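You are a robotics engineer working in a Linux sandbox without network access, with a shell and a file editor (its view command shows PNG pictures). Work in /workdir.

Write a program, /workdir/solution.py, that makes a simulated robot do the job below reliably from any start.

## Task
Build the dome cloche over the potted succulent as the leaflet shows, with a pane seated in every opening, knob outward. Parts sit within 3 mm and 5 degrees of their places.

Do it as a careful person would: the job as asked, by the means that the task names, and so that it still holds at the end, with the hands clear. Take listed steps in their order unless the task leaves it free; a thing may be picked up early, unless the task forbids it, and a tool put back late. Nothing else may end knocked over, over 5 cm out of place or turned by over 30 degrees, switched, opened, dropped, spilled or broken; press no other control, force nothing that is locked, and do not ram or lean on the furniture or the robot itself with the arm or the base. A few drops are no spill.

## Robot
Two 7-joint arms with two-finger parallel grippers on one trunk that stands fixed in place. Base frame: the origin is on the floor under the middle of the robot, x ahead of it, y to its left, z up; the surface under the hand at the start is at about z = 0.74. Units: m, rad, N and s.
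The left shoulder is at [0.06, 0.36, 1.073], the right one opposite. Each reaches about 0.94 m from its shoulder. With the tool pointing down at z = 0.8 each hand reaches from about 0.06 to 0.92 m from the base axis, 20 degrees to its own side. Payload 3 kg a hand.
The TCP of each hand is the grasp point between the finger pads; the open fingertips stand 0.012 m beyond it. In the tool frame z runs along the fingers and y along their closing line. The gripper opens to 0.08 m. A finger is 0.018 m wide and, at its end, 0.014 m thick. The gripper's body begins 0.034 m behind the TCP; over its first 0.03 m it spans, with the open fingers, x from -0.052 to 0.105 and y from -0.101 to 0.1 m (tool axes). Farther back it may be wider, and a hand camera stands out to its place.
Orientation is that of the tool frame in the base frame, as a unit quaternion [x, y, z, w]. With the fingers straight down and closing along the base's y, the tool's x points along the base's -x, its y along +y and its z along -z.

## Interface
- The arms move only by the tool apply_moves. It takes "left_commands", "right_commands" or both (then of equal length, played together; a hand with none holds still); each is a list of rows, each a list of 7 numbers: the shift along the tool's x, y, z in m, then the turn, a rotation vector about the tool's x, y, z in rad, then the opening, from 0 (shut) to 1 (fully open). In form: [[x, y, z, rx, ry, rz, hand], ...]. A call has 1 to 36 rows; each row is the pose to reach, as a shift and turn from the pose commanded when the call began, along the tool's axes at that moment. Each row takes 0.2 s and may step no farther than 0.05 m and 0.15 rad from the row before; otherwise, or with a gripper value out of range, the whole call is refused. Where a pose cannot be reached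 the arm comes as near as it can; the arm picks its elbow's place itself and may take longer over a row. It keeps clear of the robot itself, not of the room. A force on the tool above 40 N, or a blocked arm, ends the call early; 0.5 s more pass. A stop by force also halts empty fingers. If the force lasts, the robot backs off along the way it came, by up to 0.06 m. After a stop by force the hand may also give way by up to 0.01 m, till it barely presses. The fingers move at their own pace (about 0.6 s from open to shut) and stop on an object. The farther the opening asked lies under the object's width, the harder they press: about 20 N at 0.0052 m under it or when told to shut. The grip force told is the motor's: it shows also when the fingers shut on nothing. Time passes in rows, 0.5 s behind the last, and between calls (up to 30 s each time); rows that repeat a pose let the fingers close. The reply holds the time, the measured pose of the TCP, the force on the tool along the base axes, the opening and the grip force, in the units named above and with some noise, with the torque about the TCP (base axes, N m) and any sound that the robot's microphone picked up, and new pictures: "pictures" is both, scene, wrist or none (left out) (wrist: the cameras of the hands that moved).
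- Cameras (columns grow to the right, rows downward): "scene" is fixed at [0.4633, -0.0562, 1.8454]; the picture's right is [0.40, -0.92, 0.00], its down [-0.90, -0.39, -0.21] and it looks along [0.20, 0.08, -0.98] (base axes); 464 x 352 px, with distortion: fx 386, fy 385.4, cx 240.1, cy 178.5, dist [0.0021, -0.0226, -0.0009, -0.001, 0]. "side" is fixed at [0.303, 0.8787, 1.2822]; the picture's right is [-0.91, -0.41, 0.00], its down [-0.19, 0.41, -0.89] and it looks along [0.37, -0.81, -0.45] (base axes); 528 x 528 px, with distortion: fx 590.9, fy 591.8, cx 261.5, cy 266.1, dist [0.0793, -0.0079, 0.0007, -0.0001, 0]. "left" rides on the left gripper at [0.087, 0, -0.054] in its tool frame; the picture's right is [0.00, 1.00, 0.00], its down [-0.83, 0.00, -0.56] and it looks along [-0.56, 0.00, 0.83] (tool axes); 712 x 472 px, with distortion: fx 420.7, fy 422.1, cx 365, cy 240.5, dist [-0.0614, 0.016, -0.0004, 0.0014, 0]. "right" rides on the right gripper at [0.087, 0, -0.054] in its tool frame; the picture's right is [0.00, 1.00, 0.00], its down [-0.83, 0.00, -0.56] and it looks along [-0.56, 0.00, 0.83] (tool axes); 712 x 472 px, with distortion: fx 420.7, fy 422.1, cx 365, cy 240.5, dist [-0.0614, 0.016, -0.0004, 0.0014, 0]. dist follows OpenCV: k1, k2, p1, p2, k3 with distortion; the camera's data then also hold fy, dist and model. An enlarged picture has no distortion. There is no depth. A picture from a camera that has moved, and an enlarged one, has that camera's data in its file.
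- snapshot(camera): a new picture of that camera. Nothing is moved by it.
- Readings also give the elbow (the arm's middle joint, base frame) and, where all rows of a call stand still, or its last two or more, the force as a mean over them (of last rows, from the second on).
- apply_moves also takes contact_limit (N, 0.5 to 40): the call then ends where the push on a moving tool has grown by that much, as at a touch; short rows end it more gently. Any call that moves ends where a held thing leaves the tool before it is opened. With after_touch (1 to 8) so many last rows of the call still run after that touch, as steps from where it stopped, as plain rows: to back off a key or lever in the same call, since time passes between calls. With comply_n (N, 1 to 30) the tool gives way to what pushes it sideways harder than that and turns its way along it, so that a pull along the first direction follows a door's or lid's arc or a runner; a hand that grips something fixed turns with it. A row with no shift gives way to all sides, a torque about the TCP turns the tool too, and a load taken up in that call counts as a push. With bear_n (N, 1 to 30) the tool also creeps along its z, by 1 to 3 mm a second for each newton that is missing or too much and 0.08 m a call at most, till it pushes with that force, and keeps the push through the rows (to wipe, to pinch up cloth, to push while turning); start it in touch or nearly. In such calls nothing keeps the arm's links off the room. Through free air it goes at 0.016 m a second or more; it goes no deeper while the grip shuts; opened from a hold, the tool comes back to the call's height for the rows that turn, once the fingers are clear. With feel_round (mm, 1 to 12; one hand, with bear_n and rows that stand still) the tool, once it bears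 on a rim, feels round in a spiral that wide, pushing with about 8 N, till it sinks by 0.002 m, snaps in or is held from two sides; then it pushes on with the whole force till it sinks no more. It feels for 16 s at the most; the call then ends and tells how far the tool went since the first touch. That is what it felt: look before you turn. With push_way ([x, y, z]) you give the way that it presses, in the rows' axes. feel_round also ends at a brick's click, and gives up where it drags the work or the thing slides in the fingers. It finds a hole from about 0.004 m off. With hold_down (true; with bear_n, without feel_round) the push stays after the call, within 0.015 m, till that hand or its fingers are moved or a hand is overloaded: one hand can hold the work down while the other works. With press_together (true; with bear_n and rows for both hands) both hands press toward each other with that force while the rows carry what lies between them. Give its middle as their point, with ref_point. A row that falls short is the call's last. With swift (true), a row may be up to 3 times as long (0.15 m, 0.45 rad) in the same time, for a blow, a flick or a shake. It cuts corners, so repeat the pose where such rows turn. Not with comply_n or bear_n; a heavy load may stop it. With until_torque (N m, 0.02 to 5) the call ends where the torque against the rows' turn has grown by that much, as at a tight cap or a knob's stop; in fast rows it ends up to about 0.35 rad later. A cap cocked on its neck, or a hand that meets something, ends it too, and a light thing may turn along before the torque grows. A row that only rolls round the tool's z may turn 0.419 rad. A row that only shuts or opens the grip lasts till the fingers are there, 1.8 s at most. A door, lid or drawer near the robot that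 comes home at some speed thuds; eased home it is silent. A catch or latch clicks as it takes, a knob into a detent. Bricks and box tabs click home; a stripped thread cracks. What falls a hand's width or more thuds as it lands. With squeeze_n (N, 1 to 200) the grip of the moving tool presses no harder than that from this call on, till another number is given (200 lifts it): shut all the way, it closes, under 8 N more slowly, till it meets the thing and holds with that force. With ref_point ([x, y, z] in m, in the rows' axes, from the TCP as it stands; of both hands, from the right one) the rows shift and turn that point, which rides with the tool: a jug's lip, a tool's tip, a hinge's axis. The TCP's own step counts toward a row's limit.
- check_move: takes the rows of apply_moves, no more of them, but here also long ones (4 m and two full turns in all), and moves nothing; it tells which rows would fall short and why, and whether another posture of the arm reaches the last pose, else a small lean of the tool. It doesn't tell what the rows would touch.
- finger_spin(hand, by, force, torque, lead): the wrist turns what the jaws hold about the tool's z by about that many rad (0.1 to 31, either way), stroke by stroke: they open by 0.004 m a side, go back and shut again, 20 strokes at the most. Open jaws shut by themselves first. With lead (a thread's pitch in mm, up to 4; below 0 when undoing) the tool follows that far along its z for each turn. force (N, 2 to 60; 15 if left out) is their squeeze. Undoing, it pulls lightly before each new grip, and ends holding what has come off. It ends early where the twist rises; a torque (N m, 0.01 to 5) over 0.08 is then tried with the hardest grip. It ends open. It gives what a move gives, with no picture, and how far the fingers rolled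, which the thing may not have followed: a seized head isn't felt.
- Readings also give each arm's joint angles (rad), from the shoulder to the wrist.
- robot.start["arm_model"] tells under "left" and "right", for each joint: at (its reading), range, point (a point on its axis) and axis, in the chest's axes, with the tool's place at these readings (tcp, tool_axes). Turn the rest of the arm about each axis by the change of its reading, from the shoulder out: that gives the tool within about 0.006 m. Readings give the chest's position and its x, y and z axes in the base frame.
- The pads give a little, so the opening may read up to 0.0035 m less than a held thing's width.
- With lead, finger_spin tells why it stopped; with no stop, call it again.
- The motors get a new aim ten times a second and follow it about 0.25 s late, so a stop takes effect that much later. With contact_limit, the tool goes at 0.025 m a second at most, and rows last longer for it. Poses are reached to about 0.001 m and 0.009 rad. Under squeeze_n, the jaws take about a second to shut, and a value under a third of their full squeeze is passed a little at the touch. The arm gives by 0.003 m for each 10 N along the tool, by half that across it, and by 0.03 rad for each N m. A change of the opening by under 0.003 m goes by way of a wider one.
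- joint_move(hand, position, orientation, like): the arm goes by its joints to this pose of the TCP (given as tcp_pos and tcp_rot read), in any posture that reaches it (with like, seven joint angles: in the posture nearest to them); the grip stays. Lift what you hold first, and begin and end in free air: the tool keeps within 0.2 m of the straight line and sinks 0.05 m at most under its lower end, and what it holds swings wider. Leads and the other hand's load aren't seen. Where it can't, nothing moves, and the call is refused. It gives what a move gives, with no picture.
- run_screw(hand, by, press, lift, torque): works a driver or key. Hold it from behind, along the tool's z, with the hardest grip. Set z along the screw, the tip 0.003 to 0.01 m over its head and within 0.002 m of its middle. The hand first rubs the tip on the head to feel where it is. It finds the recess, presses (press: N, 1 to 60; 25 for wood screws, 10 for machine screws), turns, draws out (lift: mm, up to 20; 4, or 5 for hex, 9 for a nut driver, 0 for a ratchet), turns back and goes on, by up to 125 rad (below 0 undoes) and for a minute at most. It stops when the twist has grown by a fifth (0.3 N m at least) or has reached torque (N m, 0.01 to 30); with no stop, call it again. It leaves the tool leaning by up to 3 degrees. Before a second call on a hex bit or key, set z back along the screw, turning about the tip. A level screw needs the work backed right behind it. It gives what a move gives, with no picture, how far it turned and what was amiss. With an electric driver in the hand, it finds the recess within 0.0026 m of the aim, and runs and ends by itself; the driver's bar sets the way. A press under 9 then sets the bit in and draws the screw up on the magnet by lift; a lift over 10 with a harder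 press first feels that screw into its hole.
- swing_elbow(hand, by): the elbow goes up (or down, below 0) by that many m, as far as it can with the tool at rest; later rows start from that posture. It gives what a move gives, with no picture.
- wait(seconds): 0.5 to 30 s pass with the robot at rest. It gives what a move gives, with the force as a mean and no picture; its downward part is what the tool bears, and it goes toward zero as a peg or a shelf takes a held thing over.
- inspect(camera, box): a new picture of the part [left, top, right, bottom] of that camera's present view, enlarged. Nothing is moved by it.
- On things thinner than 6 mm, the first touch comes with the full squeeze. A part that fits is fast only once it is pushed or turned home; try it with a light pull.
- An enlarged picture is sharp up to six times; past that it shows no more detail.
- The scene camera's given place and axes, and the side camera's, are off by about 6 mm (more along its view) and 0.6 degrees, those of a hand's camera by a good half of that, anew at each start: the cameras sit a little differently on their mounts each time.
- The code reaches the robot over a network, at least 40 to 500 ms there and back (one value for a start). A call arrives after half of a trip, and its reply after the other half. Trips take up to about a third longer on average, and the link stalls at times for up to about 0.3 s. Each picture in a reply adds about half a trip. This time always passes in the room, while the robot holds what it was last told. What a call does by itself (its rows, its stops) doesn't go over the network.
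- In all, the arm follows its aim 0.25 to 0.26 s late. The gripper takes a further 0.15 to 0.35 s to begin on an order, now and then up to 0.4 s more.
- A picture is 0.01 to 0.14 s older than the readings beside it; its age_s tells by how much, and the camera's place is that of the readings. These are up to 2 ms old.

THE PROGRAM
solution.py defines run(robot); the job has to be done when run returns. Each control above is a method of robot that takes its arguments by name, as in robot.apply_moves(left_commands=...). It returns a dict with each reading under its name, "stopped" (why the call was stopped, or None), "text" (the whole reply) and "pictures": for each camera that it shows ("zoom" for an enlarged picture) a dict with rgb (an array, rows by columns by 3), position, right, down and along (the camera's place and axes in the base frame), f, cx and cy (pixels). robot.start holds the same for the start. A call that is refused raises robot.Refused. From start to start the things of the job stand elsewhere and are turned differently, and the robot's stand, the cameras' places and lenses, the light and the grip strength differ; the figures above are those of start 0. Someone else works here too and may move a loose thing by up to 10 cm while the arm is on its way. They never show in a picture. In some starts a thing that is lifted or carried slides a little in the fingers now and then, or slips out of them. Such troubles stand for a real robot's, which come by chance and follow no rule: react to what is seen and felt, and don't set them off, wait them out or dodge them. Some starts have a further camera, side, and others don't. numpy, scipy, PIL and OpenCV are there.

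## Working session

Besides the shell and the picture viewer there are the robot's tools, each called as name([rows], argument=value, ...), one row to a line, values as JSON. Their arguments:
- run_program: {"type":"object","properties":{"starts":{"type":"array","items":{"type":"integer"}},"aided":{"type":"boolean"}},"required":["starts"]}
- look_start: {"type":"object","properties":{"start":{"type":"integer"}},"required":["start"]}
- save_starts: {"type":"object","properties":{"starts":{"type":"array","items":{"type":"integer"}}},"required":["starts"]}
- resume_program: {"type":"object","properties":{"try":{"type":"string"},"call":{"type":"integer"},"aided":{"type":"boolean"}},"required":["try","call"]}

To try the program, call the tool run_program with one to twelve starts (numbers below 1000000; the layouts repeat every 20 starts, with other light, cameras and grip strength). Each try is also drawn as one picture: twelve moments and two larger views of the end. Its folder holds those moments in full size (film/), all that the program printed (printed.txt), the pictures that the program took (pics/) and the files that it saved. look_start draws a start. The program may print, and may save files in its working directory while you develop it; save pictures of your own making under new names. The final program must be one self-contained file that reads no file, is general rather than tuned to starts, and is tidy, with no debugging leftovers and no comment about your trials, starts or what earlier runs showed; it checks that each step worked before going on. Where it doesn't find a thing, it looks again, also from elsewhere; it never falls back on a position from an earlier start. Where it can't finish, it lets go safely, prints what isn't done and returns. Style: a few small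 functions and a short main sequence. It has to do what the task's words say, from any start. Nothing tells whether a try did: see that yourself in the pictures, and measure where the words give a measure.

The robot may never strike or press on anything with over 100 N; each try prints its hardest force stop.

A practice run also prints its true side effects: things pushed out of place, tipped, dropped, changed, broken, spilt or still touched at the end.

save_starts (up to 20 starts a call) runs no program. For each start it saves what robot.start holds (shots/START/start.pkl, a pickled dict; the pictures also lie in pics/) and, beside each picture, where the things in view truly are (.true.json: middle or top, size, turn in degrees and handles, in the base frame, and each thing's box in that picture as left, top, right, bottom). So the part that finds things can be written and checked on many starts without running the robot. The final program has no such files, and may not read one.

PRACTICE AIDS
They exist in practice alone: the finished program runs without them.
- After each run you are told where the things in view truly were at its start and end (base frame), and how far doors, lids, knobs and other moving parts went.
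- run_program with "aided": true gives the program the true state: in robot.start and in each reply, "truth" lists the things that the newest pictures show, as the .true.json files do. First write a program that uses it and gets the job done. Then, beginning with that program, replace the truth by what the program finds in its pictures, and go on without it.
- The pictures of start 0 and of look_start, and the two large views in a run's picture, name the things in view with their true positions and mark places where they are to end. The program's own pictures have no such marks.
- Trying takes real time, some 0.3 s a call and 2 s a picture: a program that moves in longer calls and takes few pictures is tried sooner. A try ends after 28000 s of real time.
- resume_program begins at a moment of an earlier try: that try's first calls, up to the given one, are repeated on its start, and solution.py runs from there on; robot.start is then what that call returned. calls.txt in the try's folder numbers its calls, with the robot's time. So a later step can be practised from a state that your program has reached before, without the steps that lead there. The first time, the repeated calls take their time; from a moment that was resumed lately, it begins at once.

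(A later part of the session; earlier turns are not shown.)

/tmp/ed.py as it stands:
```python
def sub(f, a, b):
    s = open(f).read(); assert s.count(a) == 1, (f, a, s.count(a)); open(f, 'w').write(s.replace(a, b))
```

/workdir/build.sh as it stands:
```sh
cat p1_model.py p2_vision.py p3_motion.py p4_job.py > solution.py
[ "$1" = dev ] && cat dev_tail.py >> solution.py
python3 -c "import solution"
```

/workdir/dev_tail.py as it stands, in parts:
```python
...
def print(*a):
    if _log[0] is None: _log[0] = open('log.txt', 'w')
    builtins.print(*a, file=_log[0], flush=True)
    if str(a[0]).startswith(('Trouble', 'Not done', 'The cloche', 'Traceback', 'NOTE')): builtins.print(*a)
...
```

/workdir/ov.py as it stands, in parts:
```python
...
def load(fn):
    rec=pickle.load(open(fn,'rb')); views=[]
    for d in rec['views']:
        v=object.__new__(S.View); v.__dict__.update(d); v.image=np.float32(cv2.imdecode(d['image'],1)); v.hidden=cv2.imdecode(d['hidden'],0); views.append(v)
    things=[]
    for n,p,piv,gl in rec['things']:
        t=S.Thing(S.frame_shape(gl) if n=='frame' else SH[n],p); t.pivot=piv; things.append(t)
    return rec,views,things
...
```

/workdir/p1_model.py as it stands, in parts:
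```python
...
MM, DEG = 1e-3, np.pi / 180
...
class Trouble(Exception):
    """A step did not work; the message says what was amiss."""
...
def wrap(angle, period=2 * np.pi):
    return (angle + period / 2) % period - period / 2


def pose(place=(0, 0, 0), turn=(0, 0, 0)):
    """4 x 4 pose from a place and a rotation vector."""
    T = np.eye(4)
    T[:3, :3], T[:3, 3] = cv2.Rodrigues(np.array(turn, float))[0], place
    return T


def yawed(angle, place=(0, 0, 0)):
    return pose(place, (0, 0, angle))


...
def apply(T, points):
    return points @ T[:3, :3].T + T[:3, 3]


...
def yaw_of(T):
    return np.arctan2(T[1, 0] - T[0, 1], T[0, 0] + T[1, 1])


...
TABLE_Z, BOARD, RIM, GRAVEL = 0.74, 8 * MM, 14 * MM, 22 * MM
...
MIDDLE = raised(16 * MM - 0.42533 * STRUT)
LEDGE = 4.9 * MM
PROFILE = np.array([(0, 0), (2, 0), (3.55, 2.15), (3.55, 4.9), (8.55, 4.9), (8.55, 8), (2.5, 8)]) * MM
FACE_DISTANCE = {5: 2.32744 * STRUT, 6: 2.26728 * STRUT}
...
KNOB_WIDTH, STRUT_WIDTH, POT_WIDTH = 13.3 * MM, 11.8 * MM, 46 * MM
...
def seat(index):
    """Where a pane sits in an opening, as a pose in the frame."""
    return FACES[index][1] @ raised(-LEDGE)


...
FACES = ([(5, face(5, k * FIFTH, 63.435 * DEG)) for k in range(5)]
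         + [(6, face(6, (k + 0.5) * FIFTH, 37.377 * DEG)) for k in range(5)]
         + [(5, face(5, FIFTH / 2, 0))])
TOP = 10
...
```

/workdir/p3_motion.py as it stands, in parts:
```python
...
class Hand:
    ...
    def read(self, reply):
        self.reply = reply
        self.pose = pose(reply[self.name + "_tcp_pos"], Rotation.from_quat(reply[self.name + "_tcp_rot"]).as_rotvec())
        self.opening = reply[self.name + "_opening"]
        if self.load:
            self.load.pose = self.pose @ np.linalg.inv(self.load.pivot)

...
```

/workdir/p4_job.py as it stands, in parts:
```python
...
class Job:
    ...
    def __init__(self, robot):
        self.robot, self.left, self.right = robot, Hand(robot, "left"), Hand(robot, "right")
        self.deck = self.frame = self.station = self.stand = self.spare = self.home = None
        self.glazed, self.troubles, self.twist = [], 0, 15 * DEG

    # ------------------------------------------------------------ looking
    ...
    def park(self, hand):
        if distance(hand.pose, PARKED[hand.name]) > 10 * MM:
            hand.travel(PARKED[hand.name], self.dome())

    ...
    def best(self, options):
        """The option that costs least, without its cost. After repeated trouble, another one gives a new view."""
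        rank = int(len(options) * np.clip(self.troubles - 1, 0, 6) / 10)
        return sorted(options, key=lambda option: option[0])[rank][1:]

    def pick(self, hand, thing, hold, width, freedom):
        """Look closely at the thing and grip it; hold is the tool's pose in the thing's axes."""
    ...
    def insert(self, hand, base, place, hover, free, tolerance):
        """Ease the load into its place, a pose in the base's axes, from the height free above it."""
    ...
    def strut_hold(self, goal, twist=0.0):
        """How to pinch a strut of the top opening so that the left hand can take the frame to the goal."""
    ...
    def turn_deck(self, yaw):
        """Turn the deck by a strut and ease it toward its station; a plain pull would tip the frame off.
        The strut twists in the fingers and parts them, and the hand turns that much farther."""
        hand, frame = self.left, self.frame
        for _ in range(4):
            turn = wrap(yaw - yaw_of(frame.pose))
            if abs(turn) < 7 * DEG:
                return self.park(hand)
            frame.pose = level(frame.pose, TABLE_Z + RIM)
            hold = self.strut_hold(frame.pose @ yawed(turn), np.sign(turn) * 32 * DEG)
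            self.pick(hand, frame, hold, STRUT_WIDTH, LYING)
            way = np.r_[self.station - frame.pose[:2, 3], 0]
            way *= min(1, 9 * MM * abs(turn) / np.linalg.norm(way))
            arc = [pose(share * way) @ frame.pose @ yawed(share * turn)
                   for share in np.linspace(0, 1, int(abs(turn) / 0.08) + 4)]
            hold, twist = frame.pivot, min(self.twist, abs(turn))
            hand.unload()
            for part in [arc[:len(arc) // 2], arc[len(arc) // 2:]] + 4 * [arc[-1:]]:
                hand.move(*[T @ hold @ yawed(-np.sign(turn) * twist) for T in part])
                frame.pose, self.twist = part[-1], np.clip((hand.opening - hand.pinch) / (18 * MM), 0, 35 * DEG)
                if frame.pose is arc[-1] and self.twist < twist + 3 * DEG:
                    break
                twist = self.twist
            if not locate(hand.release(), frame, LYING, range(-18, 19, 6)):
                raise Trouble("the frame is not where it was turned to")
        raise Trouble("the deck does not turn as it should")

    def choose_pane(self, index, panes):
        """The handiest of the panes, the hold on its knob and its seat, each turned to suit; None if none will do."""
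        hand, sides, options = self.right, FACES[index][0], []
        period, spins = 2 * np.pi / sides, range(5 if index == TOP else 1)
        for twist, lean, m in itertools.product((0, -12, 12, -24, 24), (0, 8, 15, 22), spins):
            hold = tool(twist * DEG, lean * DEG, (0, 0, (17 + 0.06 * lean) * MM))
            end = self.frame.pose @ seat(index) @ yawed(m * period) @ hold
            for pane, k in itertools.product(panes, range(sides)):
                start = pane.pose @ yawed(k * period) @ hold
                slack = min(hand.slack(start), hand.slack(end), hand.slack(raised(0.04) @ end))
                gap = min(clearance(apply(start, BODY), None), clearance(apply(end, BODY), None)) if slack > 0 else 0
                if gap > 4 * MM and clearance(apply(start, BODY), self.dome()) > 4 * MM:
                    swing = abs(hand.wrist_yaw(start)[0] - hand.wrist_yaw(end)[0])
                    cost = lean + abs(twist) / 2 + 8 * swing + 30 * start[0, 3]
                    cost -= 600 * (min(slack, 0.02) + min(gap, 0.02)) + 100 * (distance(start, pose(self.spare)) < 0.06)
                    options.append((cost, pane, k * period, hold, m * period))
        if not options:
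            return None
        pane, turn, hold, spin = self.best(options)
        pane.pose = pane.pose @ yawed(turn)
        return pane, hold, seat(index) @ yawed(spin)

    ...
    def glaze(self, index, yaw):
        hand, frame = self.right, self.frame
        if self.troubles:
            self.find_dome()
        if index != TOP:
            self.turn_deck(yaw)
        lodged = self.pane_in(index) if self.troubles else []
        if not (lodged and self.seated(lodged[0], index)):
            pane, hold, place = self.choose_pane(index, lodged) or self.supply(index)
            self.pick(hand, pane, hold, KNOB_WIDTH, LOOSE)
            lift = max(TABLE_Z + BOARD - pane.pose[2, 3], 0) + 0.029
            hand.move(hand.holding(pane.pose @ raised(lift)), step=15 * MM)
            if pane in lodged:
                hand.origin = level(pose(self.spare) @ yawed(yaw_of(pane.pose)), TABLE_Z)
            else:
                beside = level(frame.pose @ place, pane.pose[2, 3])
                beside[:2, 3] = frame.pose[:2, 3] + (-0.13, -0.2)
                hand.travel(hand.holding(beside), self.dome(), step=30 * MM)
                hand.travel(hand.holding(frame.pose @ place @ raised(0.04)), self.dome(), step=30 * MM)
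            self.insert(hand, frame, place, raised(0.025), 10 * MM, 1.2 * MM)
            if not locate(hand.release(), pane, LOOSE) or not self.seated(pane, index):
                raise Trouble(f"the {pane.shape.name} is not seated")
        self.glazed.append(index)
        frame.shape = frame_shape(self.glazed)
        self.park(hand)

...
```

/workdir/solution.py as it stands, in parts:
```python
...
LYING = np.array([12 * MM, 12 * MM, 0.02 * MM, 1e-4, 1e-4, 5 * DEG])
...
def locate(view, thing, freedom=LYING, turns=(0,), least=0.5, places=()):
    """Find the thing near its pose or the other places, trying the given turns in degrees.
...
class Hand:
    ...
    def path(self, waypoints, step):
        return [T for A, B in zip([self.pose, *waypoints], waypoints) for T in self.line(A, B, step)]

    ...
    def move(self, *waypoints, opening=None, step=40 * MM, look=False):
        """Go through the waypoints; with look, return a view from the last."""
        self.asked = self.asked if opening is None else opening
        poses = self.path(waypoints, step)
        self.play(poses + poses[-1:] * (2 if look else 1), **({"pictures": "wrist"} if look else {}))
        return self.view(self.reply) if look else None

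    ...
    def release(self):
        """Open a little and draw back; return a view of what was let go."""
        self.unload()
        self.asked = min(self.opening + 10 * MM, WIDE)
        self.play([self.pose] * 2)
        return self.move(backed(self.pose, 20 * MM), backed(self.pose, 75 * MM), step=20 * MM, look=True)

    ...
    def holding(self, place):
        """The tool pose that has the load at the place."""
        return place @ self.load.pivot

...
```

View /workdir/v/ends025.png

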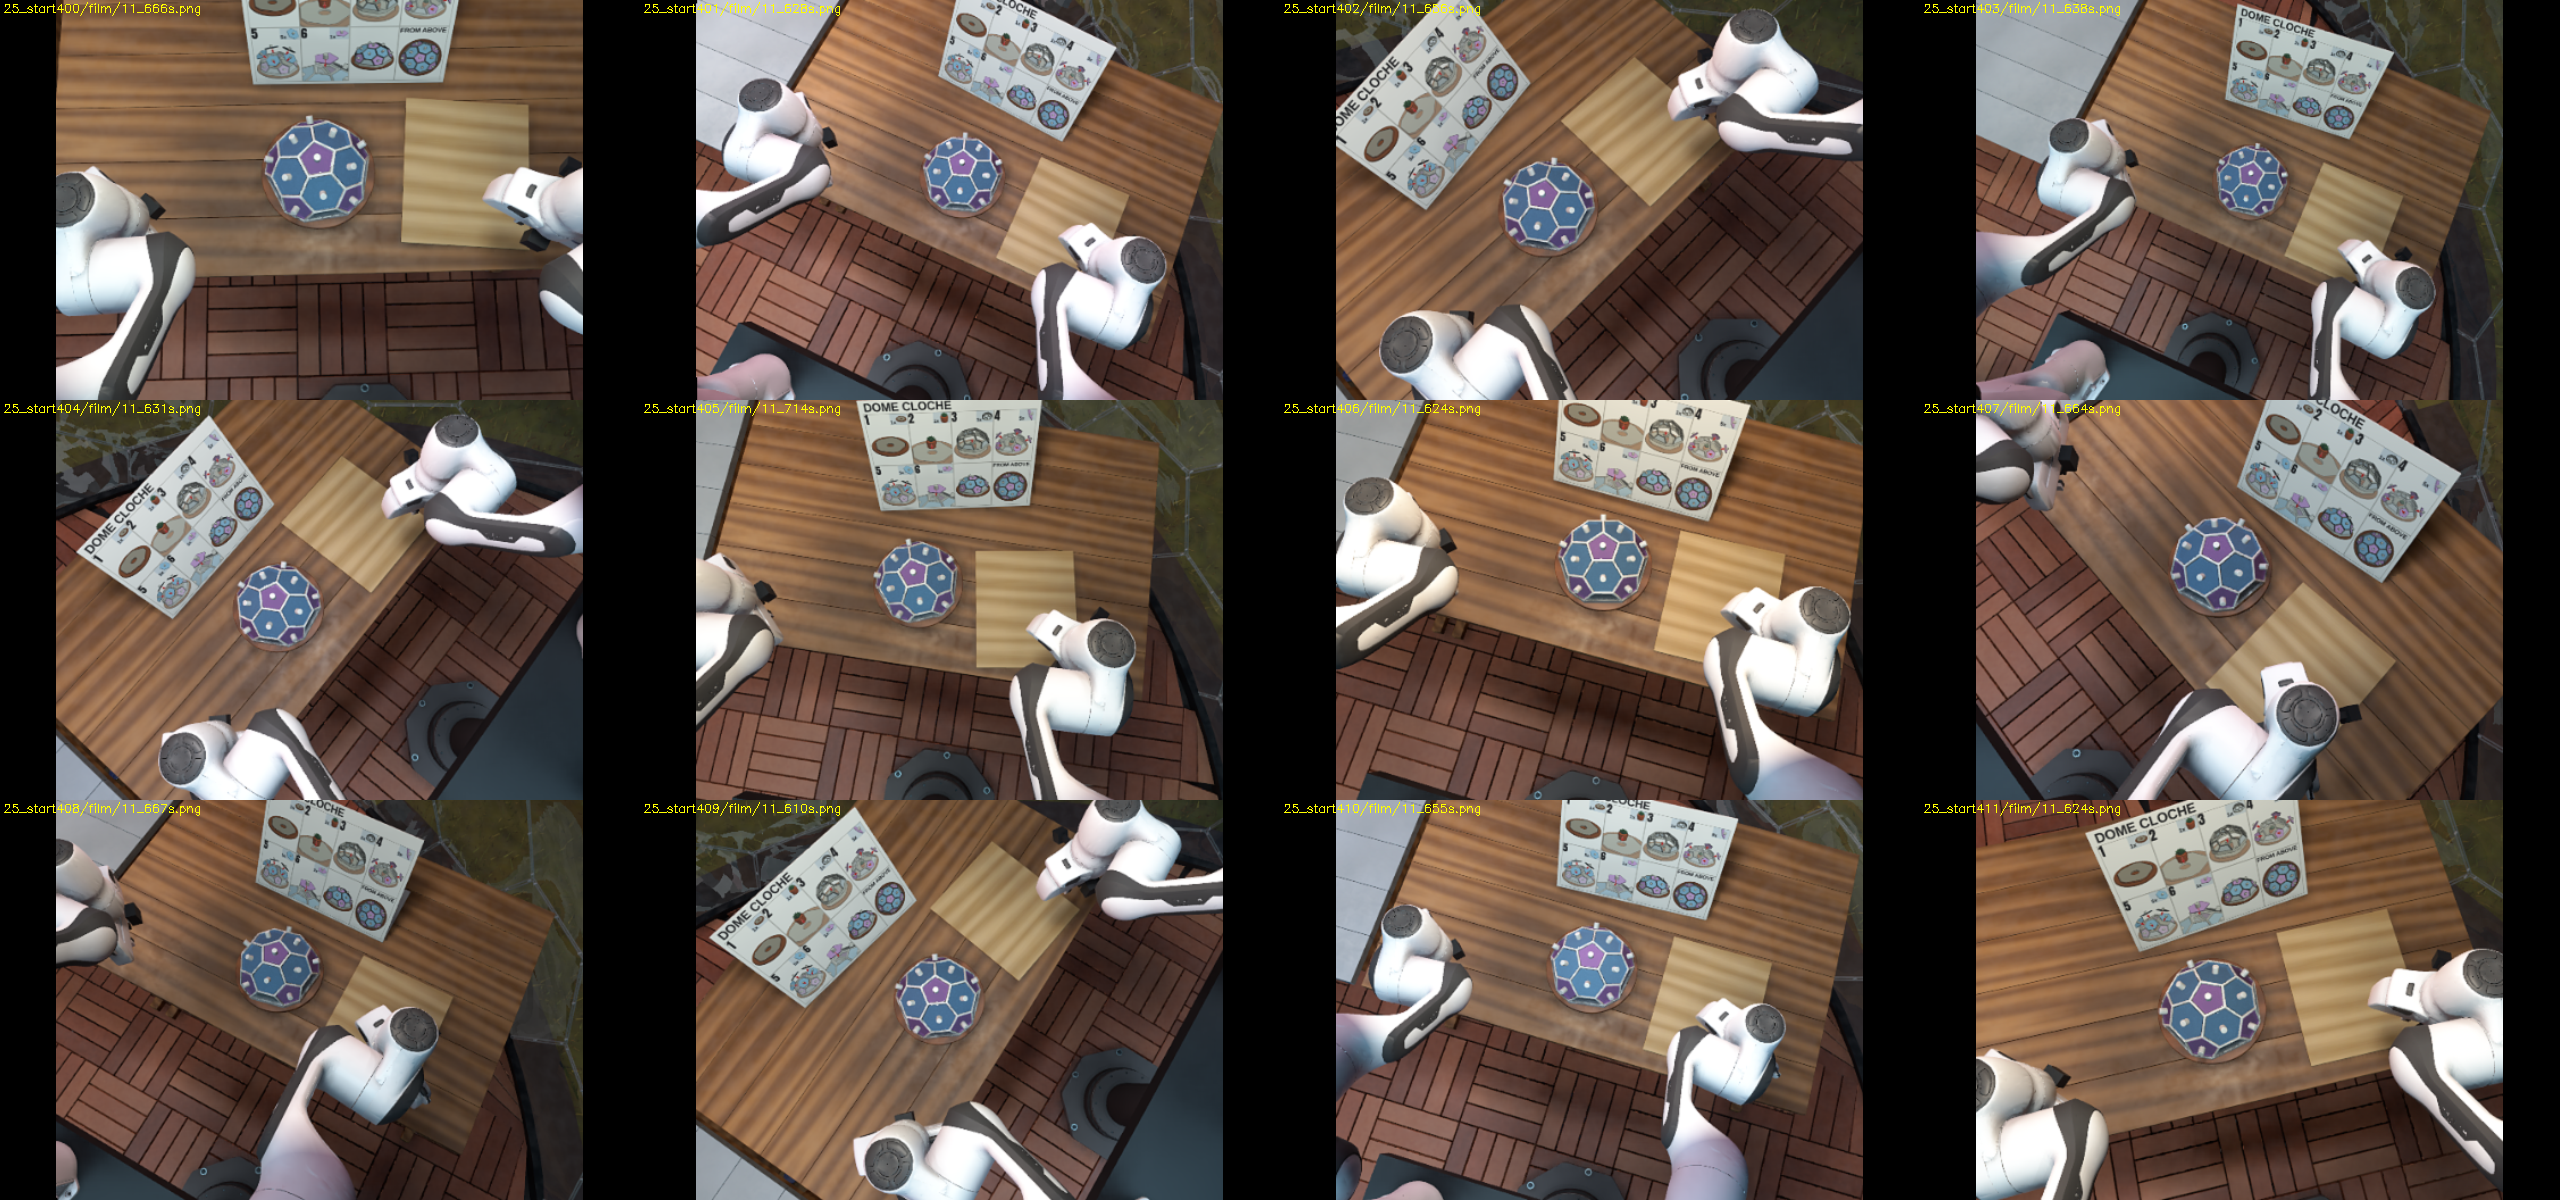

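View /workdir/runs/025_start411/film.png

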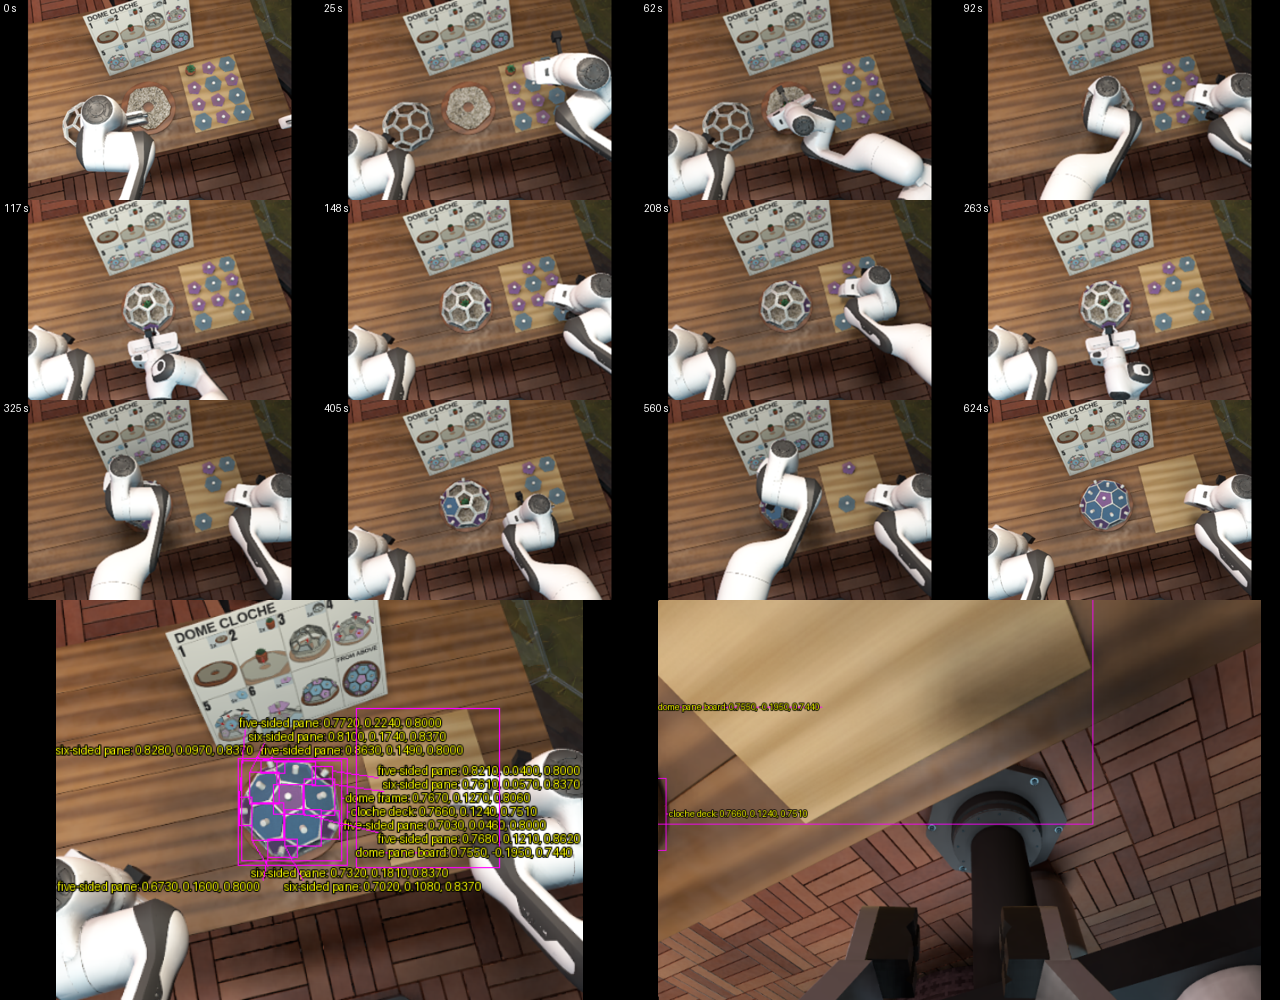

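```bash
cd /workdir
cat > /tmp/rel.py <<'EOF'
import sys; sys.argv=['x','end025.txt']
import io, contextlib
with contextlib.redirect_stdout(io.StringIO()): exec(open('endcheck.py').read())
for r in runs:
    name, d0, deck, fr, pot, panes = r
    F = yawed((deck[2] + 180) * DEG, (*(deck[:2] * MM), TABLE_Z + RIM)); errs=[]; tang=[]
    for p in panes:
        n=int(p[0]); best=None
        for i,(sides,_) in enumerate(FACES):
            if sides!=n: continue
            for m in range(n):
                T = F @ seat(i) @ yawed(2*np.pi*m/n); cc = apply(T, np.array([-2.6*MM*(n==5),0,9.5*MM]))/MM
                e=(np.linalg.norm(cc-p[1:4]), abs(wrap(np.arctan2(T[1,0],T[0,0])-p[4]*DEG))/DEG, i, p[1:4]-cc, cc)
                if best is None or e[0]+.3*e[1]<best[0]+.3*best[1]: best=e
        errs.append(best)
    d=np.array([e[3] for e in errs]); rr=np.array([e[4][:2]-deck[:2] for e in errs])
    sh=d[:,:2].mean(0); yaw=(rr[:,0]*d[:,1]-rr[:,1]*d[:,0]).sum()/(rr**2).sum()/DEG
    print(name,'worst %.1f'%max(e[0] for e in errs),'shift',sh.round(1),'dz %.1f'%d[:,2].mean(),'yaw %.2f'%yaw)
EOF
PYTHONPATH=. python3 /tmp/rel.py
python3 - <<'EOF'
import pickle,glob
fs=sorted(glob.glob('/workdir/runs/021*/fit*.pkl')); print(len(fs))
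r=pickle.load(open(fs[20],'rb')); print([u for u in r['truth'] if 'deck' in u['name'] or 'frame' in u['name']])
EOF
```

```text
1822
[{'name': 'cloche deck', 'centre': [0.806, 0.095, 0.751], 'size': [0.242, 0.241, 0.022], 'yaw': -92.0, 'tilt': 0, 'foot_top_z': [0.74, 0.762]}, {'name': 'dome frame', 'centre': [0.807, 0.098, 0.806], 'size': [0.212, 0.223, 0.104], 'yaw': -92.0, 'tilt': 0, 'foot_top_z': [0.754, 0.857]}]Traceback (most recent call last):
  File "/tmp/rel.py", line 3, in <module>
    with contextlib.redirect_stdout(io.StringIO()): exec(open('endcheck.py').read())
                                                    ~~~~^^^^^^^^^^^^^^^^^^^^^^^^^^^^
  File "<string>", line 1, in <module>
  File "/workdir/solution.py", line 13, in <module>
    import cv2
ModuleNotFoundError: No module named 'cv2'
```

```bash
cd /workdir && cp /tmp/rel.py relcheck.py && sed -i "s/^import sys; sys.argv=.*/import sys/" relcheck.py && python3 relcheck.py end025.txt
```

```text
400 worst 3.9 shift [ 0.4 -0.4] dz -0.5 yaw -1.76
401 worst 3.0 shift [0.2 0.2] dz -0.5 yaw -1.43
402 worst 1.7 shift [0.1 0.2] dz -0.5 yaw -0.58
403 worst 2.2 shift [0.2 0. ] dz -0.5 yaw -0.92
404 worst 2.2 shift [0.1 0.4] dz -0.5 yaw -0.97
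405 worst 2.8 shift [ 1.2 -0.2] dz -0.5 yaw -0.76
406 worst 3.3 shift [0.5 0.2] dz -0.5 yaw -1.54
407 worst 3.3 shift [0.2 0.5] dz -0.5 yaw -1.54
408 worst 2.6 shift [ 0.1 -0.2] dz -0.5 yaw -1.14
409 worst 2.5 shift [-0.1  0.3] dz -0.5 yaw -1.09
410 worst 2.1 shift [-0.  -0.2] dz -0.5 yaw -0.81
411 worst 2.3 shift [ 0.5 -0.4] dz -0.5 yaw -0.68
```

```bash
cd /workdir && python3 - <<'EOF'
import pickle,glob
for d in sorted(glob.glob('/workdir/runs/021*'))[:12]:
    seq=[]
    for f in sorted(glob.glob(d+'/fit*.pkl')):
        r=pickle.load(open(f,'rb'))
        if r.get('who','').startswith(('turn_deck','place_frame')):
            t={u['name']:u for u in r['truth']}
            if 'cloche deck' in t and 'dome frame' in t: seq.append(round((t['dome frame']['yaw']-t['cloche deck']['yaw']+36)%72-36))
    print(d[-8:],seq)
EOF
grep -n "turn_deck" runs/021_start106/log.txt | tail -9 | cut -c1-200
```

```text
start106 [0, 1, 1, 1, 1, 1, -1, -1, -2, -2, -2]
start118 [-1, 1, 1, 2, 1, 1, -1, -1, -2, -1, -1]
start205 [-1, 1, 1, 1, 1, 0, -1, 0, -1, -1, -2]
start207 [0, 2, 0, 2, 2, 2, 0, -1, -2, 0, -1]
start209 [0, 1, 2, 1, 2, 2, -1, -1, -2, -1, -1]
start210 [0, 1, 2, 1, 1, 1, -1, -1, -1, -1, -1]
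start212 [1, 1, 1, 1, 1, 2, -2, -2, -1, -1, -1]
start216 [-1, 2, -1, 2, 1, 1, -2, -2, -2, -1, -2]
start222 [0, 1, 1, 2, 1, 1, -1, -1, -1, -1, -1]
start225 [-1, 1, 1, 2, 1, 1, -1, -1, -1, -1, -1]
start232 [0, 1, 2, 1, 1, 1, -1, -1, -2, -1, -2]
start237 [0, 1, 2, 2, 1, 1, -1, -1, -2, -1, -1]
362:  LOC 136 fram ok s0.77 [776.9 117.6 754. ] y70.2 t0.0 moved [0.5 0.5 0. ] [-0.   0.   0.1] (pick<turn_deck)
363:t529 l move<pick<turn_deck n4 [767.4  91.5 875. ] y-19.5 t0.3 e[ 0.2  1.7 -0.5] op30.1/0 F[ 0.   0.1 -0.3] M0.02 q[ 0.2  0.9  0.2  1.2 -0.2  1.   0.1] 
364:t531 l press<pick<turn_deck n7 [767.3  88.8 849. ] y-20.0 t0.1 e[-0.7 -0.9  0.5] op30.1/0 F[ 0.  -0.3  0.5] M0.02 q[ 0.2  0.9  0.2  1.2 -0.2  1.   0.1] 
365:t532 l grip<pick<turn_deck n2 [767.6  89.5 848.9] y-19.9 t0.3 e[-0.   0.8  0.1] op11.5/45 F[-0.1  1.5  0.4] M0.18 q[ 0.2  0.9  0.2  1.2 -0.2  1.   0.1] 
366:t535 l move<turn_deck<glaze n8 [757.1  93.8 849.1] y-44.0 t0.5 e[-0.8 -0.9 -0.2] op11.8/45 F[ 1.3 -1.9  0.4] M0.57 q[ 0.2  0.9  0.2  1.3 -0.2  1.  -0.3] 
367:t537 l move<turn_deck<glaze n9 [748.3 107.4 849.1] y-74.9 t0.4 e[-0.1 -0.2 -0.2] op12.4/44 F[ 1.1 -2.2  2.5] M0.87 q[ 0.1  0.9  0.3  1.4 -0.3  1.  -0.8] 
368:t538 l release<turn_deck<glaze n2 [748.5 108.  848. ] y-76.4 t0.4 e[0.5 0.4 1.1] op22.2/0 F[-0.8  0.4 -0.2] M0.02 q[ 0.1  0.9  0.3  1.4 -0.3  0.9 -0.8] 
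369:t540 l move<release<turn_deck n7 [748.  107.3 924.8] y-76.4 t0.5 e[-0.  -0.5 -1.8] op22.2/0 F[-0.4 -0.3 -0.6] M0.04 q[ 0.1  0.8  0.4  1.4 -0.3  1.1 -0.8] 
370:  LOC 137 fram ok s0.75 [775.7 117.1 754. ] y18.3 t0.0 moved [-0.9  1.  -0. ] [-0.   0.   2.5] (turn_deck<glaze)
```

```bash
cd /workdir && cat > /tmp/e2.py <<'EOF'
import sys; sys.path.insert(0,'/tmp')
from ed import sub
sub('p1_model.py', '''LEDGE = 4.9 * MM
''', '''PLAY = 1.2 * DEG                         # how far the frame can turn either way on the deck
LEDGE = 4.9 * MM
''')
sub('p4_job.py', '''        self.glazed, self.troubles, self.twist = [], 0, 15 * DEG
''', '''        self.glazed, self.troubles, self.twist, self.lead = [], 0, 15 * DEG, 0
''')
sub('p4_job.py', '''            hold, twist = frame.pivot, min(self.twist, abs(turn))
''', '''            hold, twist, self.lead = frame.pivot, min(self.twist, abs(turn)), np.sign(turn) * PLAY
''')
sub('p4_job.py', '''    def choose_pane(self, index, panes):
''', '''    def centre_frame(self):
        """Turning leaves the frame at one end of its play on the deck; ease it back to the middle."""
        hand, frame = self.left, self.frame
        yaw, self.lead = yaw_of(frame.pose) - self.lead, 0
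        for _ in range(3):
            if abs(wrap(yaw - yaw_of(frame.pose))) > PLAY / 3:
                self.pick(hand, frame, self.strut_hold(frame.pose), STRUT_WIDTH, LYING)
                hand.move(hand.holding(yawed(yaw, frame.pose[:3, 3])))
                if not locate(hand.release(), frame):
                    raise Trouble("the frame is not where it was turned to")
        self.park(hand)

    def choose_pane(self, index, panes):
''')
sub('p4_job.py', '''            self.turn_deck(yaw)
''', '''            self.turn_deck(yaw)
        if len(self.glazed) == TOP - 1:
            self.centre_frame()
''')
EOF
python3 /tmp/e2.py && sh build.sh dev && grep -c centre_frame solution.py
```

```text
2
```

run_program(starts=[412,413,414,415,416,417,418,419], aided=true)

```text
start 412: the program ran to its end; ended at 674 s after 297 calls; force stops 0; side effects: none; picture: runs/026_start412/film.png
truly, at the start (base frame, m): cloche deck middle [0.745, 0.108, 0.751], turned -103.0 degrees; dome frame middle [0.762, 0.379, 0.792], turned -92.0 degrees; potted succulent middle [0.874, -0.106, 0.776], turned 90.0 degrees; five-sided pane middle [0.716, -0.197, 0.757], turned 90.0 degrees; six-sided pane middle [0.637, -0.106, 0.757], turned 127.0 degrees; six-sided pane middle [0.637, -0.284, 0.757], turned 114.0 degrees; six-sided pane middle [0.795, -0.195, 0.757], turned 123.0 degrees; six-sided pane middle [0.874, -0.284, 0.757], turned 120.0 degrees; six-sided pane middle [0.716, -0.284, 0.757], turned 127.0 degrees; five-sided pane middle [0.636, -0.197, 0.757], turned 84.0 degrees; five-sided pane middle [0.716, -0.108, 0.757], turned 93.0 degrees; five-sided pane middle [0.795, -0.108, 0.757], turned 90.0 degrees; five-sided pane middle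 [0.795, -0.286, 0.757], turned 97.0 degrees; five-sided pane middle [0.873, -0.197, 0.757], turned 84.0 degrees; dome pane board middle [0.755, -0.195, 0.744], turned -90.0 degrees
truly, at the end (base frame, m): cloche deck middle [0.766, 0.127, 0.751], turned -98.0 degrees; dome frame middle [0.767, 0.131, 0.806], turned -98.0 degrees; potted succulent middle [0.766, 0.127, 0.782], turned 99.0 degrees; five-sided pane middle [0.864, 0.147, 0.8], turned -72.0 degrees; six-sided pane middle [0.827, 0.098, 0.837], turned -92.0 degrees; six-sided pane middle [0.757, 0.061, 0.837], turned -164.0 degrees; six-sided pane middle [0.735, 0.186, 0.837], turned 52.0 degrees; six-sided pane middle [0.7, 0.116, 0.837], turned 124.0 degrees; six-sided pane middle [0.813, 0.175, 0.837], turned -20.0 degrees; five-sided pane middle [0.676, 0.17, 0.8], turned 72.0 degrees; five-sided pane middle [0.779, 0.226, 0.8], turned 0.0 degrees; five-sided pane middle [0.698, 0.054, 0.8], turned 144.0 degrees; five-sided pane middle [0.816, 0.04, 0.8], turned -144.0 degrees; five-sided pane middle [0.768, 0.125, 0.862], turned 117.0 degrees; dome pane board middle [0.755, -0.195, 0.744], turned -90.0 degrees
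The cloche is built.

start 413: the program ran to its end; ended at 643 s after 292 calls; force stops 0; side effects: none; picture: runs/026_start413/film.png
truly, at the start (base frame, m): cloche deck middle [0.751, 0.09, 0.751], turned -89.0 degrees; dome frame middle [0.753, 0.396, 0.792], turned -72.0 degrees; potted succulent middle [0.874, -0.106, 0.776], turned 90.0 degrees; five-sided pane middle [0.716, -0.198, 0.757], turned 90.0 degrees; six-sided pane middle [0.637, -0.106, 0.757], turned 127.0 degrees; six-sided pane middle [0.637, -0.284, 0.757], turned 114.0 degrees; six-sided pane middle [0.795, -0.195, 0.757], turned 123.0 degrees; six-sided pane middle [0.874, -0.284, 0.757], turned 120.0 degrees; six-sided pane middle [0.716, -0.284, 0.757], turned 127.0 degrees; five-sided pane middle [0.636, -0.198, 0.757], turned 84.0 degrees; five-sided pane middle [0.716, -0.109, 0.757], turned 93.0 degrees; five-sided pane middle [0.795, -0.109, 0.757], turned 90.0 degrees; five-sided pane middle [0.795, -0.287, 0.757], turned 97.0 degrees; five-sided pane middle [0.873, -0.198, 0.757], turned 84.0 degrees; dome pane board middle [0.755, -0.195, 0.744], turned -90.0 degrees
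truly, at the end (base frame, m): cloche deck middle [0.765, 0.123, 0.751], turned -91.0 degrees; dome frame middle [0.765, 0.126, 0.806], turned -91.0 degrees; potted succulent middle [0.765, 0.122, 0.782], turned 92.0 degrees; five-sided pane middle [0.764, 0.222, 0.8], turned 7.0 degrees; six-sided pane middle [0.828, 0.101, 0.837], turned -85.0 degrees; six-sided pane middle [0.764, 0.055, 0.837], turned -157.0 degrees; six-sided pane middle [0.727, 0.177, 0.837], turned 59.0 degrees; six-sided pane middle [0.701, 0.103, 0.837], turned 131.0 degrees; six-sided pane middle [0.806, 0.175, 0.837], turned -13.0 degrees; five-sided pane middle [0.67, 0.152, 0.8], turned 79.0 degrees; five-sided pane middle [0.86, 0.154, 0.8], turned -65.0 degrees; five-sided pane middle [0.707, 0.041, 0.8], turned 151.0 degrees; five-sided pane middle [0.825, 0.042, 0.8], turned -137.0 degrees; five-sided pane middle [0.767, 0.12, 0.862], turned 125.0 degrees; dome pane board middle [0.755, -0.195, 0.744], turned -90.0 degrees
The cloche is built.

start 414: the program ran to its end; ended at 897 s after 373 calls; force stops 0; side effects: none; picture: runs/026_start414/film.png
truly, at the start (base frame, m): cloche deck middle [0.769, 0.105, 0.751], turned -93.0 degrees; dome frame middle [0.769, 0.393, 0.792], turned -83.0 degrees; potted succulent middle [0.88, -0.106, 0.776], turned 86.0 degrees; five-sided pane middle [0.716, -0.187, 0.757], turned 86.0 degrees; six-sided pane middle [0.643, -0.09, 0.757], turned 123.0 degrees; six-sided pane middle [0.631, -0.268, 0.757], turned 110.0 degrees; six-sided pane middle [0.795, -0.19, 0.757], turned 119.0 degrees; six-sided pane middle [0.867, -0.284, 0.757], turned 116.0 degrees; six-sided pane middle [0.71, -0.273, 0.757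], turned 123.0 degrees; five-sided pane middle [0.637, -0.181, 0.757], turned 80.0 degrees; five-sided pane middle [0.722, -0.098, 0.757], turned 89.0 degrees; five-sided pane middle [0.801, -0.104, 0.757], turned 86.0 degrees; five-sided pane middle [0.789, -0.281, 0.757], turned 93.0 degrees; five-sided pane middle [0.873, -0.198, 0.757], turned 80.0 degrees; dome pane board middle [0.755, -0.187, 0.744], turned -94.0 degrees
truly, at the end (base frame, m): cloche deck middle [0.765, 0.122, 0.751], turned -96.0 degrees; dome frame middle [0.766, 0.126, 0.806], turned -96.0 degrees; potted succulent middle [0.766, 0.123, 0.782], turned 82.0 degrees; five-sided pane middle [0.863, 0.146, 0.8], turned -70.0 degrees; six-sided pane middle [0.827, 0.095, 0.837], turned -89.0 degrees; six-sided pane middle [0.758, 0.056, 0.837], turned -161.0 degrees; six-sided pane middle [0.732, 0.18, 0.837], turned 55.0 degrees; six-sided pane middle [0.7, 0.109, 0.837], turned 127.0 degrees; six-sided pane middle [0.81, 0.173, 0.837], turned -17.0 degrees; five-sided pane middle [0.673, 0.16, 0.8], turned 74.0 degrees; five-sided pane middle [0.773, 0.222, 0.8], turned 2.0 degrees; five-sided pane middle [0.701, 0.047, 0.8], turned 146.0 degrees; five-sided pane middle [0.817, 0.037, 0.8], turned -142.0 degrees; five-sided pane middle [0.767, 0.12, 0.862], turned 120.0 degrees; dome pane board middle [0.755, -0.187, 0.744], turned -94.0 degrees
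Trouble: the deck is not where it was
Trouble: the deck is not where it was
Trouble: the deck is not where it was
The cloche is built.

start 415: the program ran to its end; ended at 613 s after 289 calls; force stops 0; side effects: none; picture: runs/026_start415/film.png
truly, at the start (base frame, m): cloche deck middle [0.765, 0.112, 0.751], turned -88.0 degrees; dome frame middle [0.729, 0.4, 0.792], turned -94.0 degrees; potted succulent middle [0.881, -0.11, 0.776], turned 86.0 degrees; five-sided pane middle [0.716, -0.19, 0.757], turned 86.0 degrees; six-sided pane middle [0.644, -0.093, 0.757], turned 123.0 degrees; six-sided pane middle [0.631, -0.271, 0.757], turned 110.0 degrees; six-sided pane middle [0.795, -0.193, 0.757], turned 119.0 degrees; six-sided pane middle [0.868, -0.288, 0.757], turned 116.0 degrees; six-sided pane middle [0.71, -0.277, 0.757], turned 123.0 degrees; five-sided pane middle [0.637, -0.185, 0.757], turned 80.0 degrees; five-sided pane middle [0.723, -0.102, 0.757], turned 89.0 degrees; five-sided pane middle [0.802, -0.107, 0.757], turned 86.0 degrees; five-sided pane middle [0.789, -0.285, 0.757], turned 93.0 degrees; five-sided pane middle [0.874, -0.202, 0.757], turned 80.0 degrees; dome pane board middle [0.756, -0.191, 0.744], turned -94.0 degrees; cloche leaflet middle [1.072, 0.149, 0.873], turned -85.0 degrees
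truly, at the end (base frame, m): cloche deck middle [0.766, 0.127, 0.751], turned -87.0 degrees; dome frame middle [0.765, 0.131, 0.806], turned -87.0 degrees; potted succulent middle [0.766, 0.127, 0.782], turned 91.0 degrees; five-sided pane middle [0.857, 0.167, 0.8], turned -60.0 degrees; six-sided pane middle [0.83, 0.111, 0.837], turned -80.0 degrees; six-sided pane middle [0.77, 0.061, 0.837], turned -152.0 degrees; six-sided pane middle [0.722, 0.179, 0.837], turned 64.0 degrees; six-sided pane middle [0.703, 0.103, 0.837], turned 136.0 degrees; six-sided pane middle [0.801, 0.184, 0.837], turned -8.0 degrees; five-sided pane middle [0.668, 0.15, 0.8], turned 84.0 degrees; five-sided pane middle [0.757, 0.227, 0.8], turned 12.0 degrees; five-sided pane middle [0.714, 0.042, 0.8], turned 156.0 degrees; five-sided pane middle [0.831, 0.052, 0.8], turned -132.0 degrees; five-sided pane middle [0.767, 0.125, 0.862], turned 130.0 degrees; dome pane board middle [0.756, -0.191, 0.744], turned -94.0 degrees
The cloche is built.

start 416: the program ran to its end; ended at 606 s after 282 calls; force stops 0; side effects: none; picture: runs/026_start416/film.png
truly, at the start (base frame, m): cloche deck middle [0.762, 0.108, 0.751], turned -81.0 degrees; dome frame middle [0.751, 0.397, 0.792], turned -75.0 degrees; potted succulent middle [0.874, -0.106, 0.776], turned 90.0 degrees; five-sided pane middle [0.716, -0.197, 0.757], turned 90.0 degrees; six-sided pane middle [0.637, -0.106, 0.757], turned 127.0 degrees; six-sided pane middle [0.637, -0.284, 0.757], turned 114.0 degrees; six-sided pane middle [0.795, -0.195, 0.757], turned 123.0 degrees; six-sided pane middle [0.874, -0.284, 0.757], turned 120.0 degrees; six-sided pane middle [0.716, -0.284,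 0.757], turned 127.0 degrees; five-sided pane middle [0.636, -0.197, 0.757], turned 84.0 degrees; five-sided pane middle [0.716, -0.108, 0.757], turned 93.0 degrees; five-sided pane middle [0.795, -0.108, 0.757], turned 90.0 degrees; five-sided pane middle [0.795, -0.286, 0.757], turned 97.0 degrees; five-sided pane middle [0.873, -0.197, 0.757], turned 84.0 degrees; dome pane board middle [0.755, -0.195, 0.744], turned -90.0 degrees
truly, at the end (base frame, m): cloche deck middle [0.766, 0.127, 0.751], turned -88.0 degrees; dome frame middle [0.766, 0.131, 0.806], turned -88.0 degrees; potted succulent middle [0.766, 0.127, 0.782], turned 81.0 degrees; five-sided pane middle [0.859, 0.165, 0.8], turned -61.0 degrees; six-sided pane middle [0.831, 0.11, 0.837], turned -81.0 degrees; six-sided pane middle [0.77, 0.061, 0.837], turned -153.0 degrees; six-sided pane middle [0.725, 0.18, 0.837], turned 63.0 degrees; six-sided pane middle [0.704, 0.104, 0.837], turned 135.0 degrees; six-sided pane middle [0.803, 0.183, 0.837], turned -9.0 degrees; five-sided pane middle [0.67, 0.152, 0.8], turned 83.0 degrees; five-sided pane middle [0.759, 0.227, 0.8], turned 11.0 degrees; five-sided pane middle [0.714, 0.042, 0.8], turned 155.0 degrees; five-sided pane middle [0.831, 0.051, 0.8], turned -133.0 degrees; five-sided pane middle [0.769, 0.126, 0.862], turned 129.0 degrees; dome pane board middle [0.755, -0.195, 0.744], turned -90.0 degrees
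The cloche is built.

start 417: the program ran to its end; ended at 697 s after 298 calls; force stops 0; side effects: none; picture: runs/026_start417/film.png
truly, at the start (base frame, m): cloche deck middle [0.759, 0.1, 0.751], turned -96.0 degrees; dome frame middle [0.732, 0.391, 0.792], turned -87.0 degrees; potted succulent middle [0.874, -0.106, 0.776], turned 90.0 degrees; five-sided pane middle [0.716, -0.197, 0.757], turned 90.0 degrees; six-sided pane middle [0.637, -0.106, 0.757], turned 127.0 degrees; six-sided pane middle [0.637, -0.284, 0.757], turned 114.0 degrees; six-sided pane middle [0.795, -0.195, 0.757], turned 123.0 degrees; six-sided pane middle [0.874, -0.284, 0.757], turned 120.0 degrees; six-sided pane middle [0.716, -0.284, 0.757], turned 127.0 degrees; five-sided pane middle [0.636, -0.197, 0.757], turned 84.0 degrees; five-sided pane middle [0.716, -0.108, 0.757], turned 93.0 degrees; five-sided pane middle [0.795, -0.108, 0.757], turned 90.0 degrees; five-sided pane middle [0.795, -0.286, 0.757], turned 97.0 degrees; five-sided pane middle [0.873, -0.197, 0.757], turned 84.0 degrees; dome pane board middle [0.755, -0.195, 0.744], turned -90.0 degrees
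truly, at the end (base frame, m): cloche deck middle [0.765, 0.127, 0.751], turned -96.0 degrees; dome frame middle [0.766, 0.131, 0.806], turned -96.0 degrees; potted succulent middle [0.765, 0.127, 0.782], turned 86.0 degrees; five-sided pane middle [0.863, 0.151, 0.8], turned -70.0 degrees; six-sided pane middle [0.827, 0.1, 0.837], turned -89.0 degrees; six-sided pane middle [0.759, 0.061, 0.837], turned -161.0 degrees; six-sided pane middle [0.732, 0.185, 0.837], turned 55.0 degrees; six-sided pane middle [0.7, 0.113, 0.837], turned 127.0 degrees; six-sided pane middle [0.81, 0.177, 0.837], turned -17.0 degrees; five-sided pane middle [0.673, 0.166, 0.8], turned 74.0 degrees; five-sided pane middle [0.773, 0.227, 0.8], turned 2.0 degrees; five-sided pane middle [0.701, 0.051, 0.8], turned 146.0 degrees; five-sided pane middle [0.818, 0.042, 0.8], turned -142.0 degrees; five-sided pane middle [0.767, 0.125, 0.862], turned 120.0 degrees; dome pane board middle [0.755, -0.195, 0.744], turned -90.0 degrees
Trouble: the six-sided pane is not where it was
The cloche is built.

start 418: the program ran to its end; ended at 665 s after 305 calls; force stops 0; side effects: none; picture: runs/026_start418/film.png
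truly, at the start (base frame, m): cloche deck middle [0.786, 0.113, 0.751], turned -92.0 degrees; dome frame middle [0.722, 0.378, 0.792], turned -84.0 degrees; potted succulent middle [0.87, -0.083, 0.776], turned 93.0 degrees; five-sided pane middle [0.716, -0.182, 0.757], turned 93.0 degrees; six-sided pane middle [0.633, -0.094, 0.757], turned 130.0 degrees; six-sided pane middle [0.642, -0.272, 0.757], turned 117.0 degrees; six-sided pane middle [0.795, -0.175, 0.757], turned 126.0 degrees; six-sided pane middle [0.878, -0.26, 0.757], turned 123.0 degrees; six-sided pane middle [0.721, -0.268, 0.757], turned 130.0 degrees; five-sided pane middle [0.637, -0.186, 0.757], turned 87.0 degrees; five-sided pane middle [0.712, -0.093, 0.757], turned 96.0 degrees; five-sided pane middle [0.791, -0.089, 0.757], turned 93.0 degrees; five-sided pane middle [0.8, -0.267, 0.757], turned 100.0 degrees; five-sided pane middle [0.874, -0.174, 0.757], turned 87.0 degrees; dome pane board middle [0.756, -0.177, 0.744], turned -87.0 degrees
truly, at the end (base frame, m): cloche deck middle [0.765, 0.126, 0.751], turned -90.0 degrees; dome frame middle [0.766, 0.13, 0.806], turned -90.0 degrees; potted succulent middle [0.765, 0.125, 0.782], turned 96.0 degrees; five-sided pane middle [0.86, 0.16, 0.8], turned -63.0 degrees; six-sided pane middle [0.829, 0.106, 0.837], turned -83.0 degrees; six-sided pane middle [0.766, 0.059, 0.837], turned -155.0 degrees; six-sided pane middle [0.726, 0.18, 0.837], turned 61.0 degrees; six-sided pane middle [0.702, 0.106, 0.837], turned 133.0 degrees; six-sided pane middle [0.804, 0.181, 0.837], turned -11.0 degrees; five-sided pane middle [0.67, 0.154, 0.8], turned 81.0 degrees; five-sided pane middle [0.762, 0.226, 0.8], turned 9.0 degrees;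 five-sided pane middle [0.708, 0.046, 0.802], turned -126.0 degrees; five-sided pane middle [0.827, 0.047, 0.8], turned -135.0 degrees; five-sided pane middle [0.767, 0.123, 0.862], turned 126.0 degrees; dome pane board middle [0.756, -0.177, 0.744], turned -87.0 degrees
The cloche is built.

start 419: the program ran to its end; ended at 640 s after 295 calls; force stops 0; side effects: none; picture: runs/026_start419/film.png
truly, at the start (base frame, m): cloche deck middle [0.754, 0.12, 0.751], turned -102.0 degrees; dome frame middle [0.745, 0.399, 0.792], turned -87.0 degrees; potted succulent middle [0.874, -0.106, 0.776], turned 90.0 degrees; five-sided pane middle [0.716, -0.197, 0.757], turned 90.0 degrees; six-sided pane middle [0.637, -0.106, 0.757], turned 127.0 degrees; six-sided pane middle [0.637, -0.284, 0.757], turned 114.0 degrees; six-sided pane middle [0.795, -0.195, 0.757], turned 123.0 degrees; six-sided pane middle [0.874, -0.284, 0.757], turned 120.0 degrees; six-sided pane middle [0.716, -0.284, 0.757], turned 127.0 degrees; five-sided pane middle [0.636, -0.197, 0.757], turned 84.0 degrees; five-sided pane middle [0.716, -0.108, 0.757], turned 93.0 degrees; five-sided pane middle [0.795, -0.108, 0.757], turned 90.0 degrees; five-sided pane middle [0.795, -0.286, 0.757], turned 97.0 degrees; five-sided pane middle [0.873, -0.197, 0.757], turned 84.0 degrees; dome pane board middle [0.755, -0.195, 0.744], turned -90.0 degrees
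truly, at the end (base frame, m): cloche deck middle [0.765, 0.125, 0.751], turned -99.0 degrees; dome frame middle [0.766, 0.129, 0.806], turned -99.0 degrees; potted succulent middle [0.765, 0.126, 0.782], turned 99.0 degrees; five-sided pane middle [0.864, 0.143, 0.8], turned -73.0 degrees; six-sided pane middle [0.825, 0.095, 0.837], turned -93.0 degrees; six-sided pane middle [0.754, 0.06, 0.837], turned -165.0 degrees; six-sided pane middle [0.735, 0.185, 0.837], turned 51.0 degrees; six-sided pane middle [0.7, 0.116, 0.837], turned 123.0 degrees; six-sided pane middle [0.813, 0.173, 0.837], turned -21.0 degrees; five-sided pane middle [0.676, 0.17, 0.8], turned 71.0 degrees; five-sided pane middle [0.779, 0.225, 0.8], turned -1.0 degrees; five-sided pane middle [0.696, 0.054, 0.8], turned 143.0 degrees; five-sided pane middle [0.812, 0.037, 0.8], turned -145.0 degrees; five-sided pane middle [0.767, 0.124, 0.862], turned 117.0 degrees; dome pane board middle [0.755, -0.195, 0.744], turned -90.0 degrees
The cloche is built.
```

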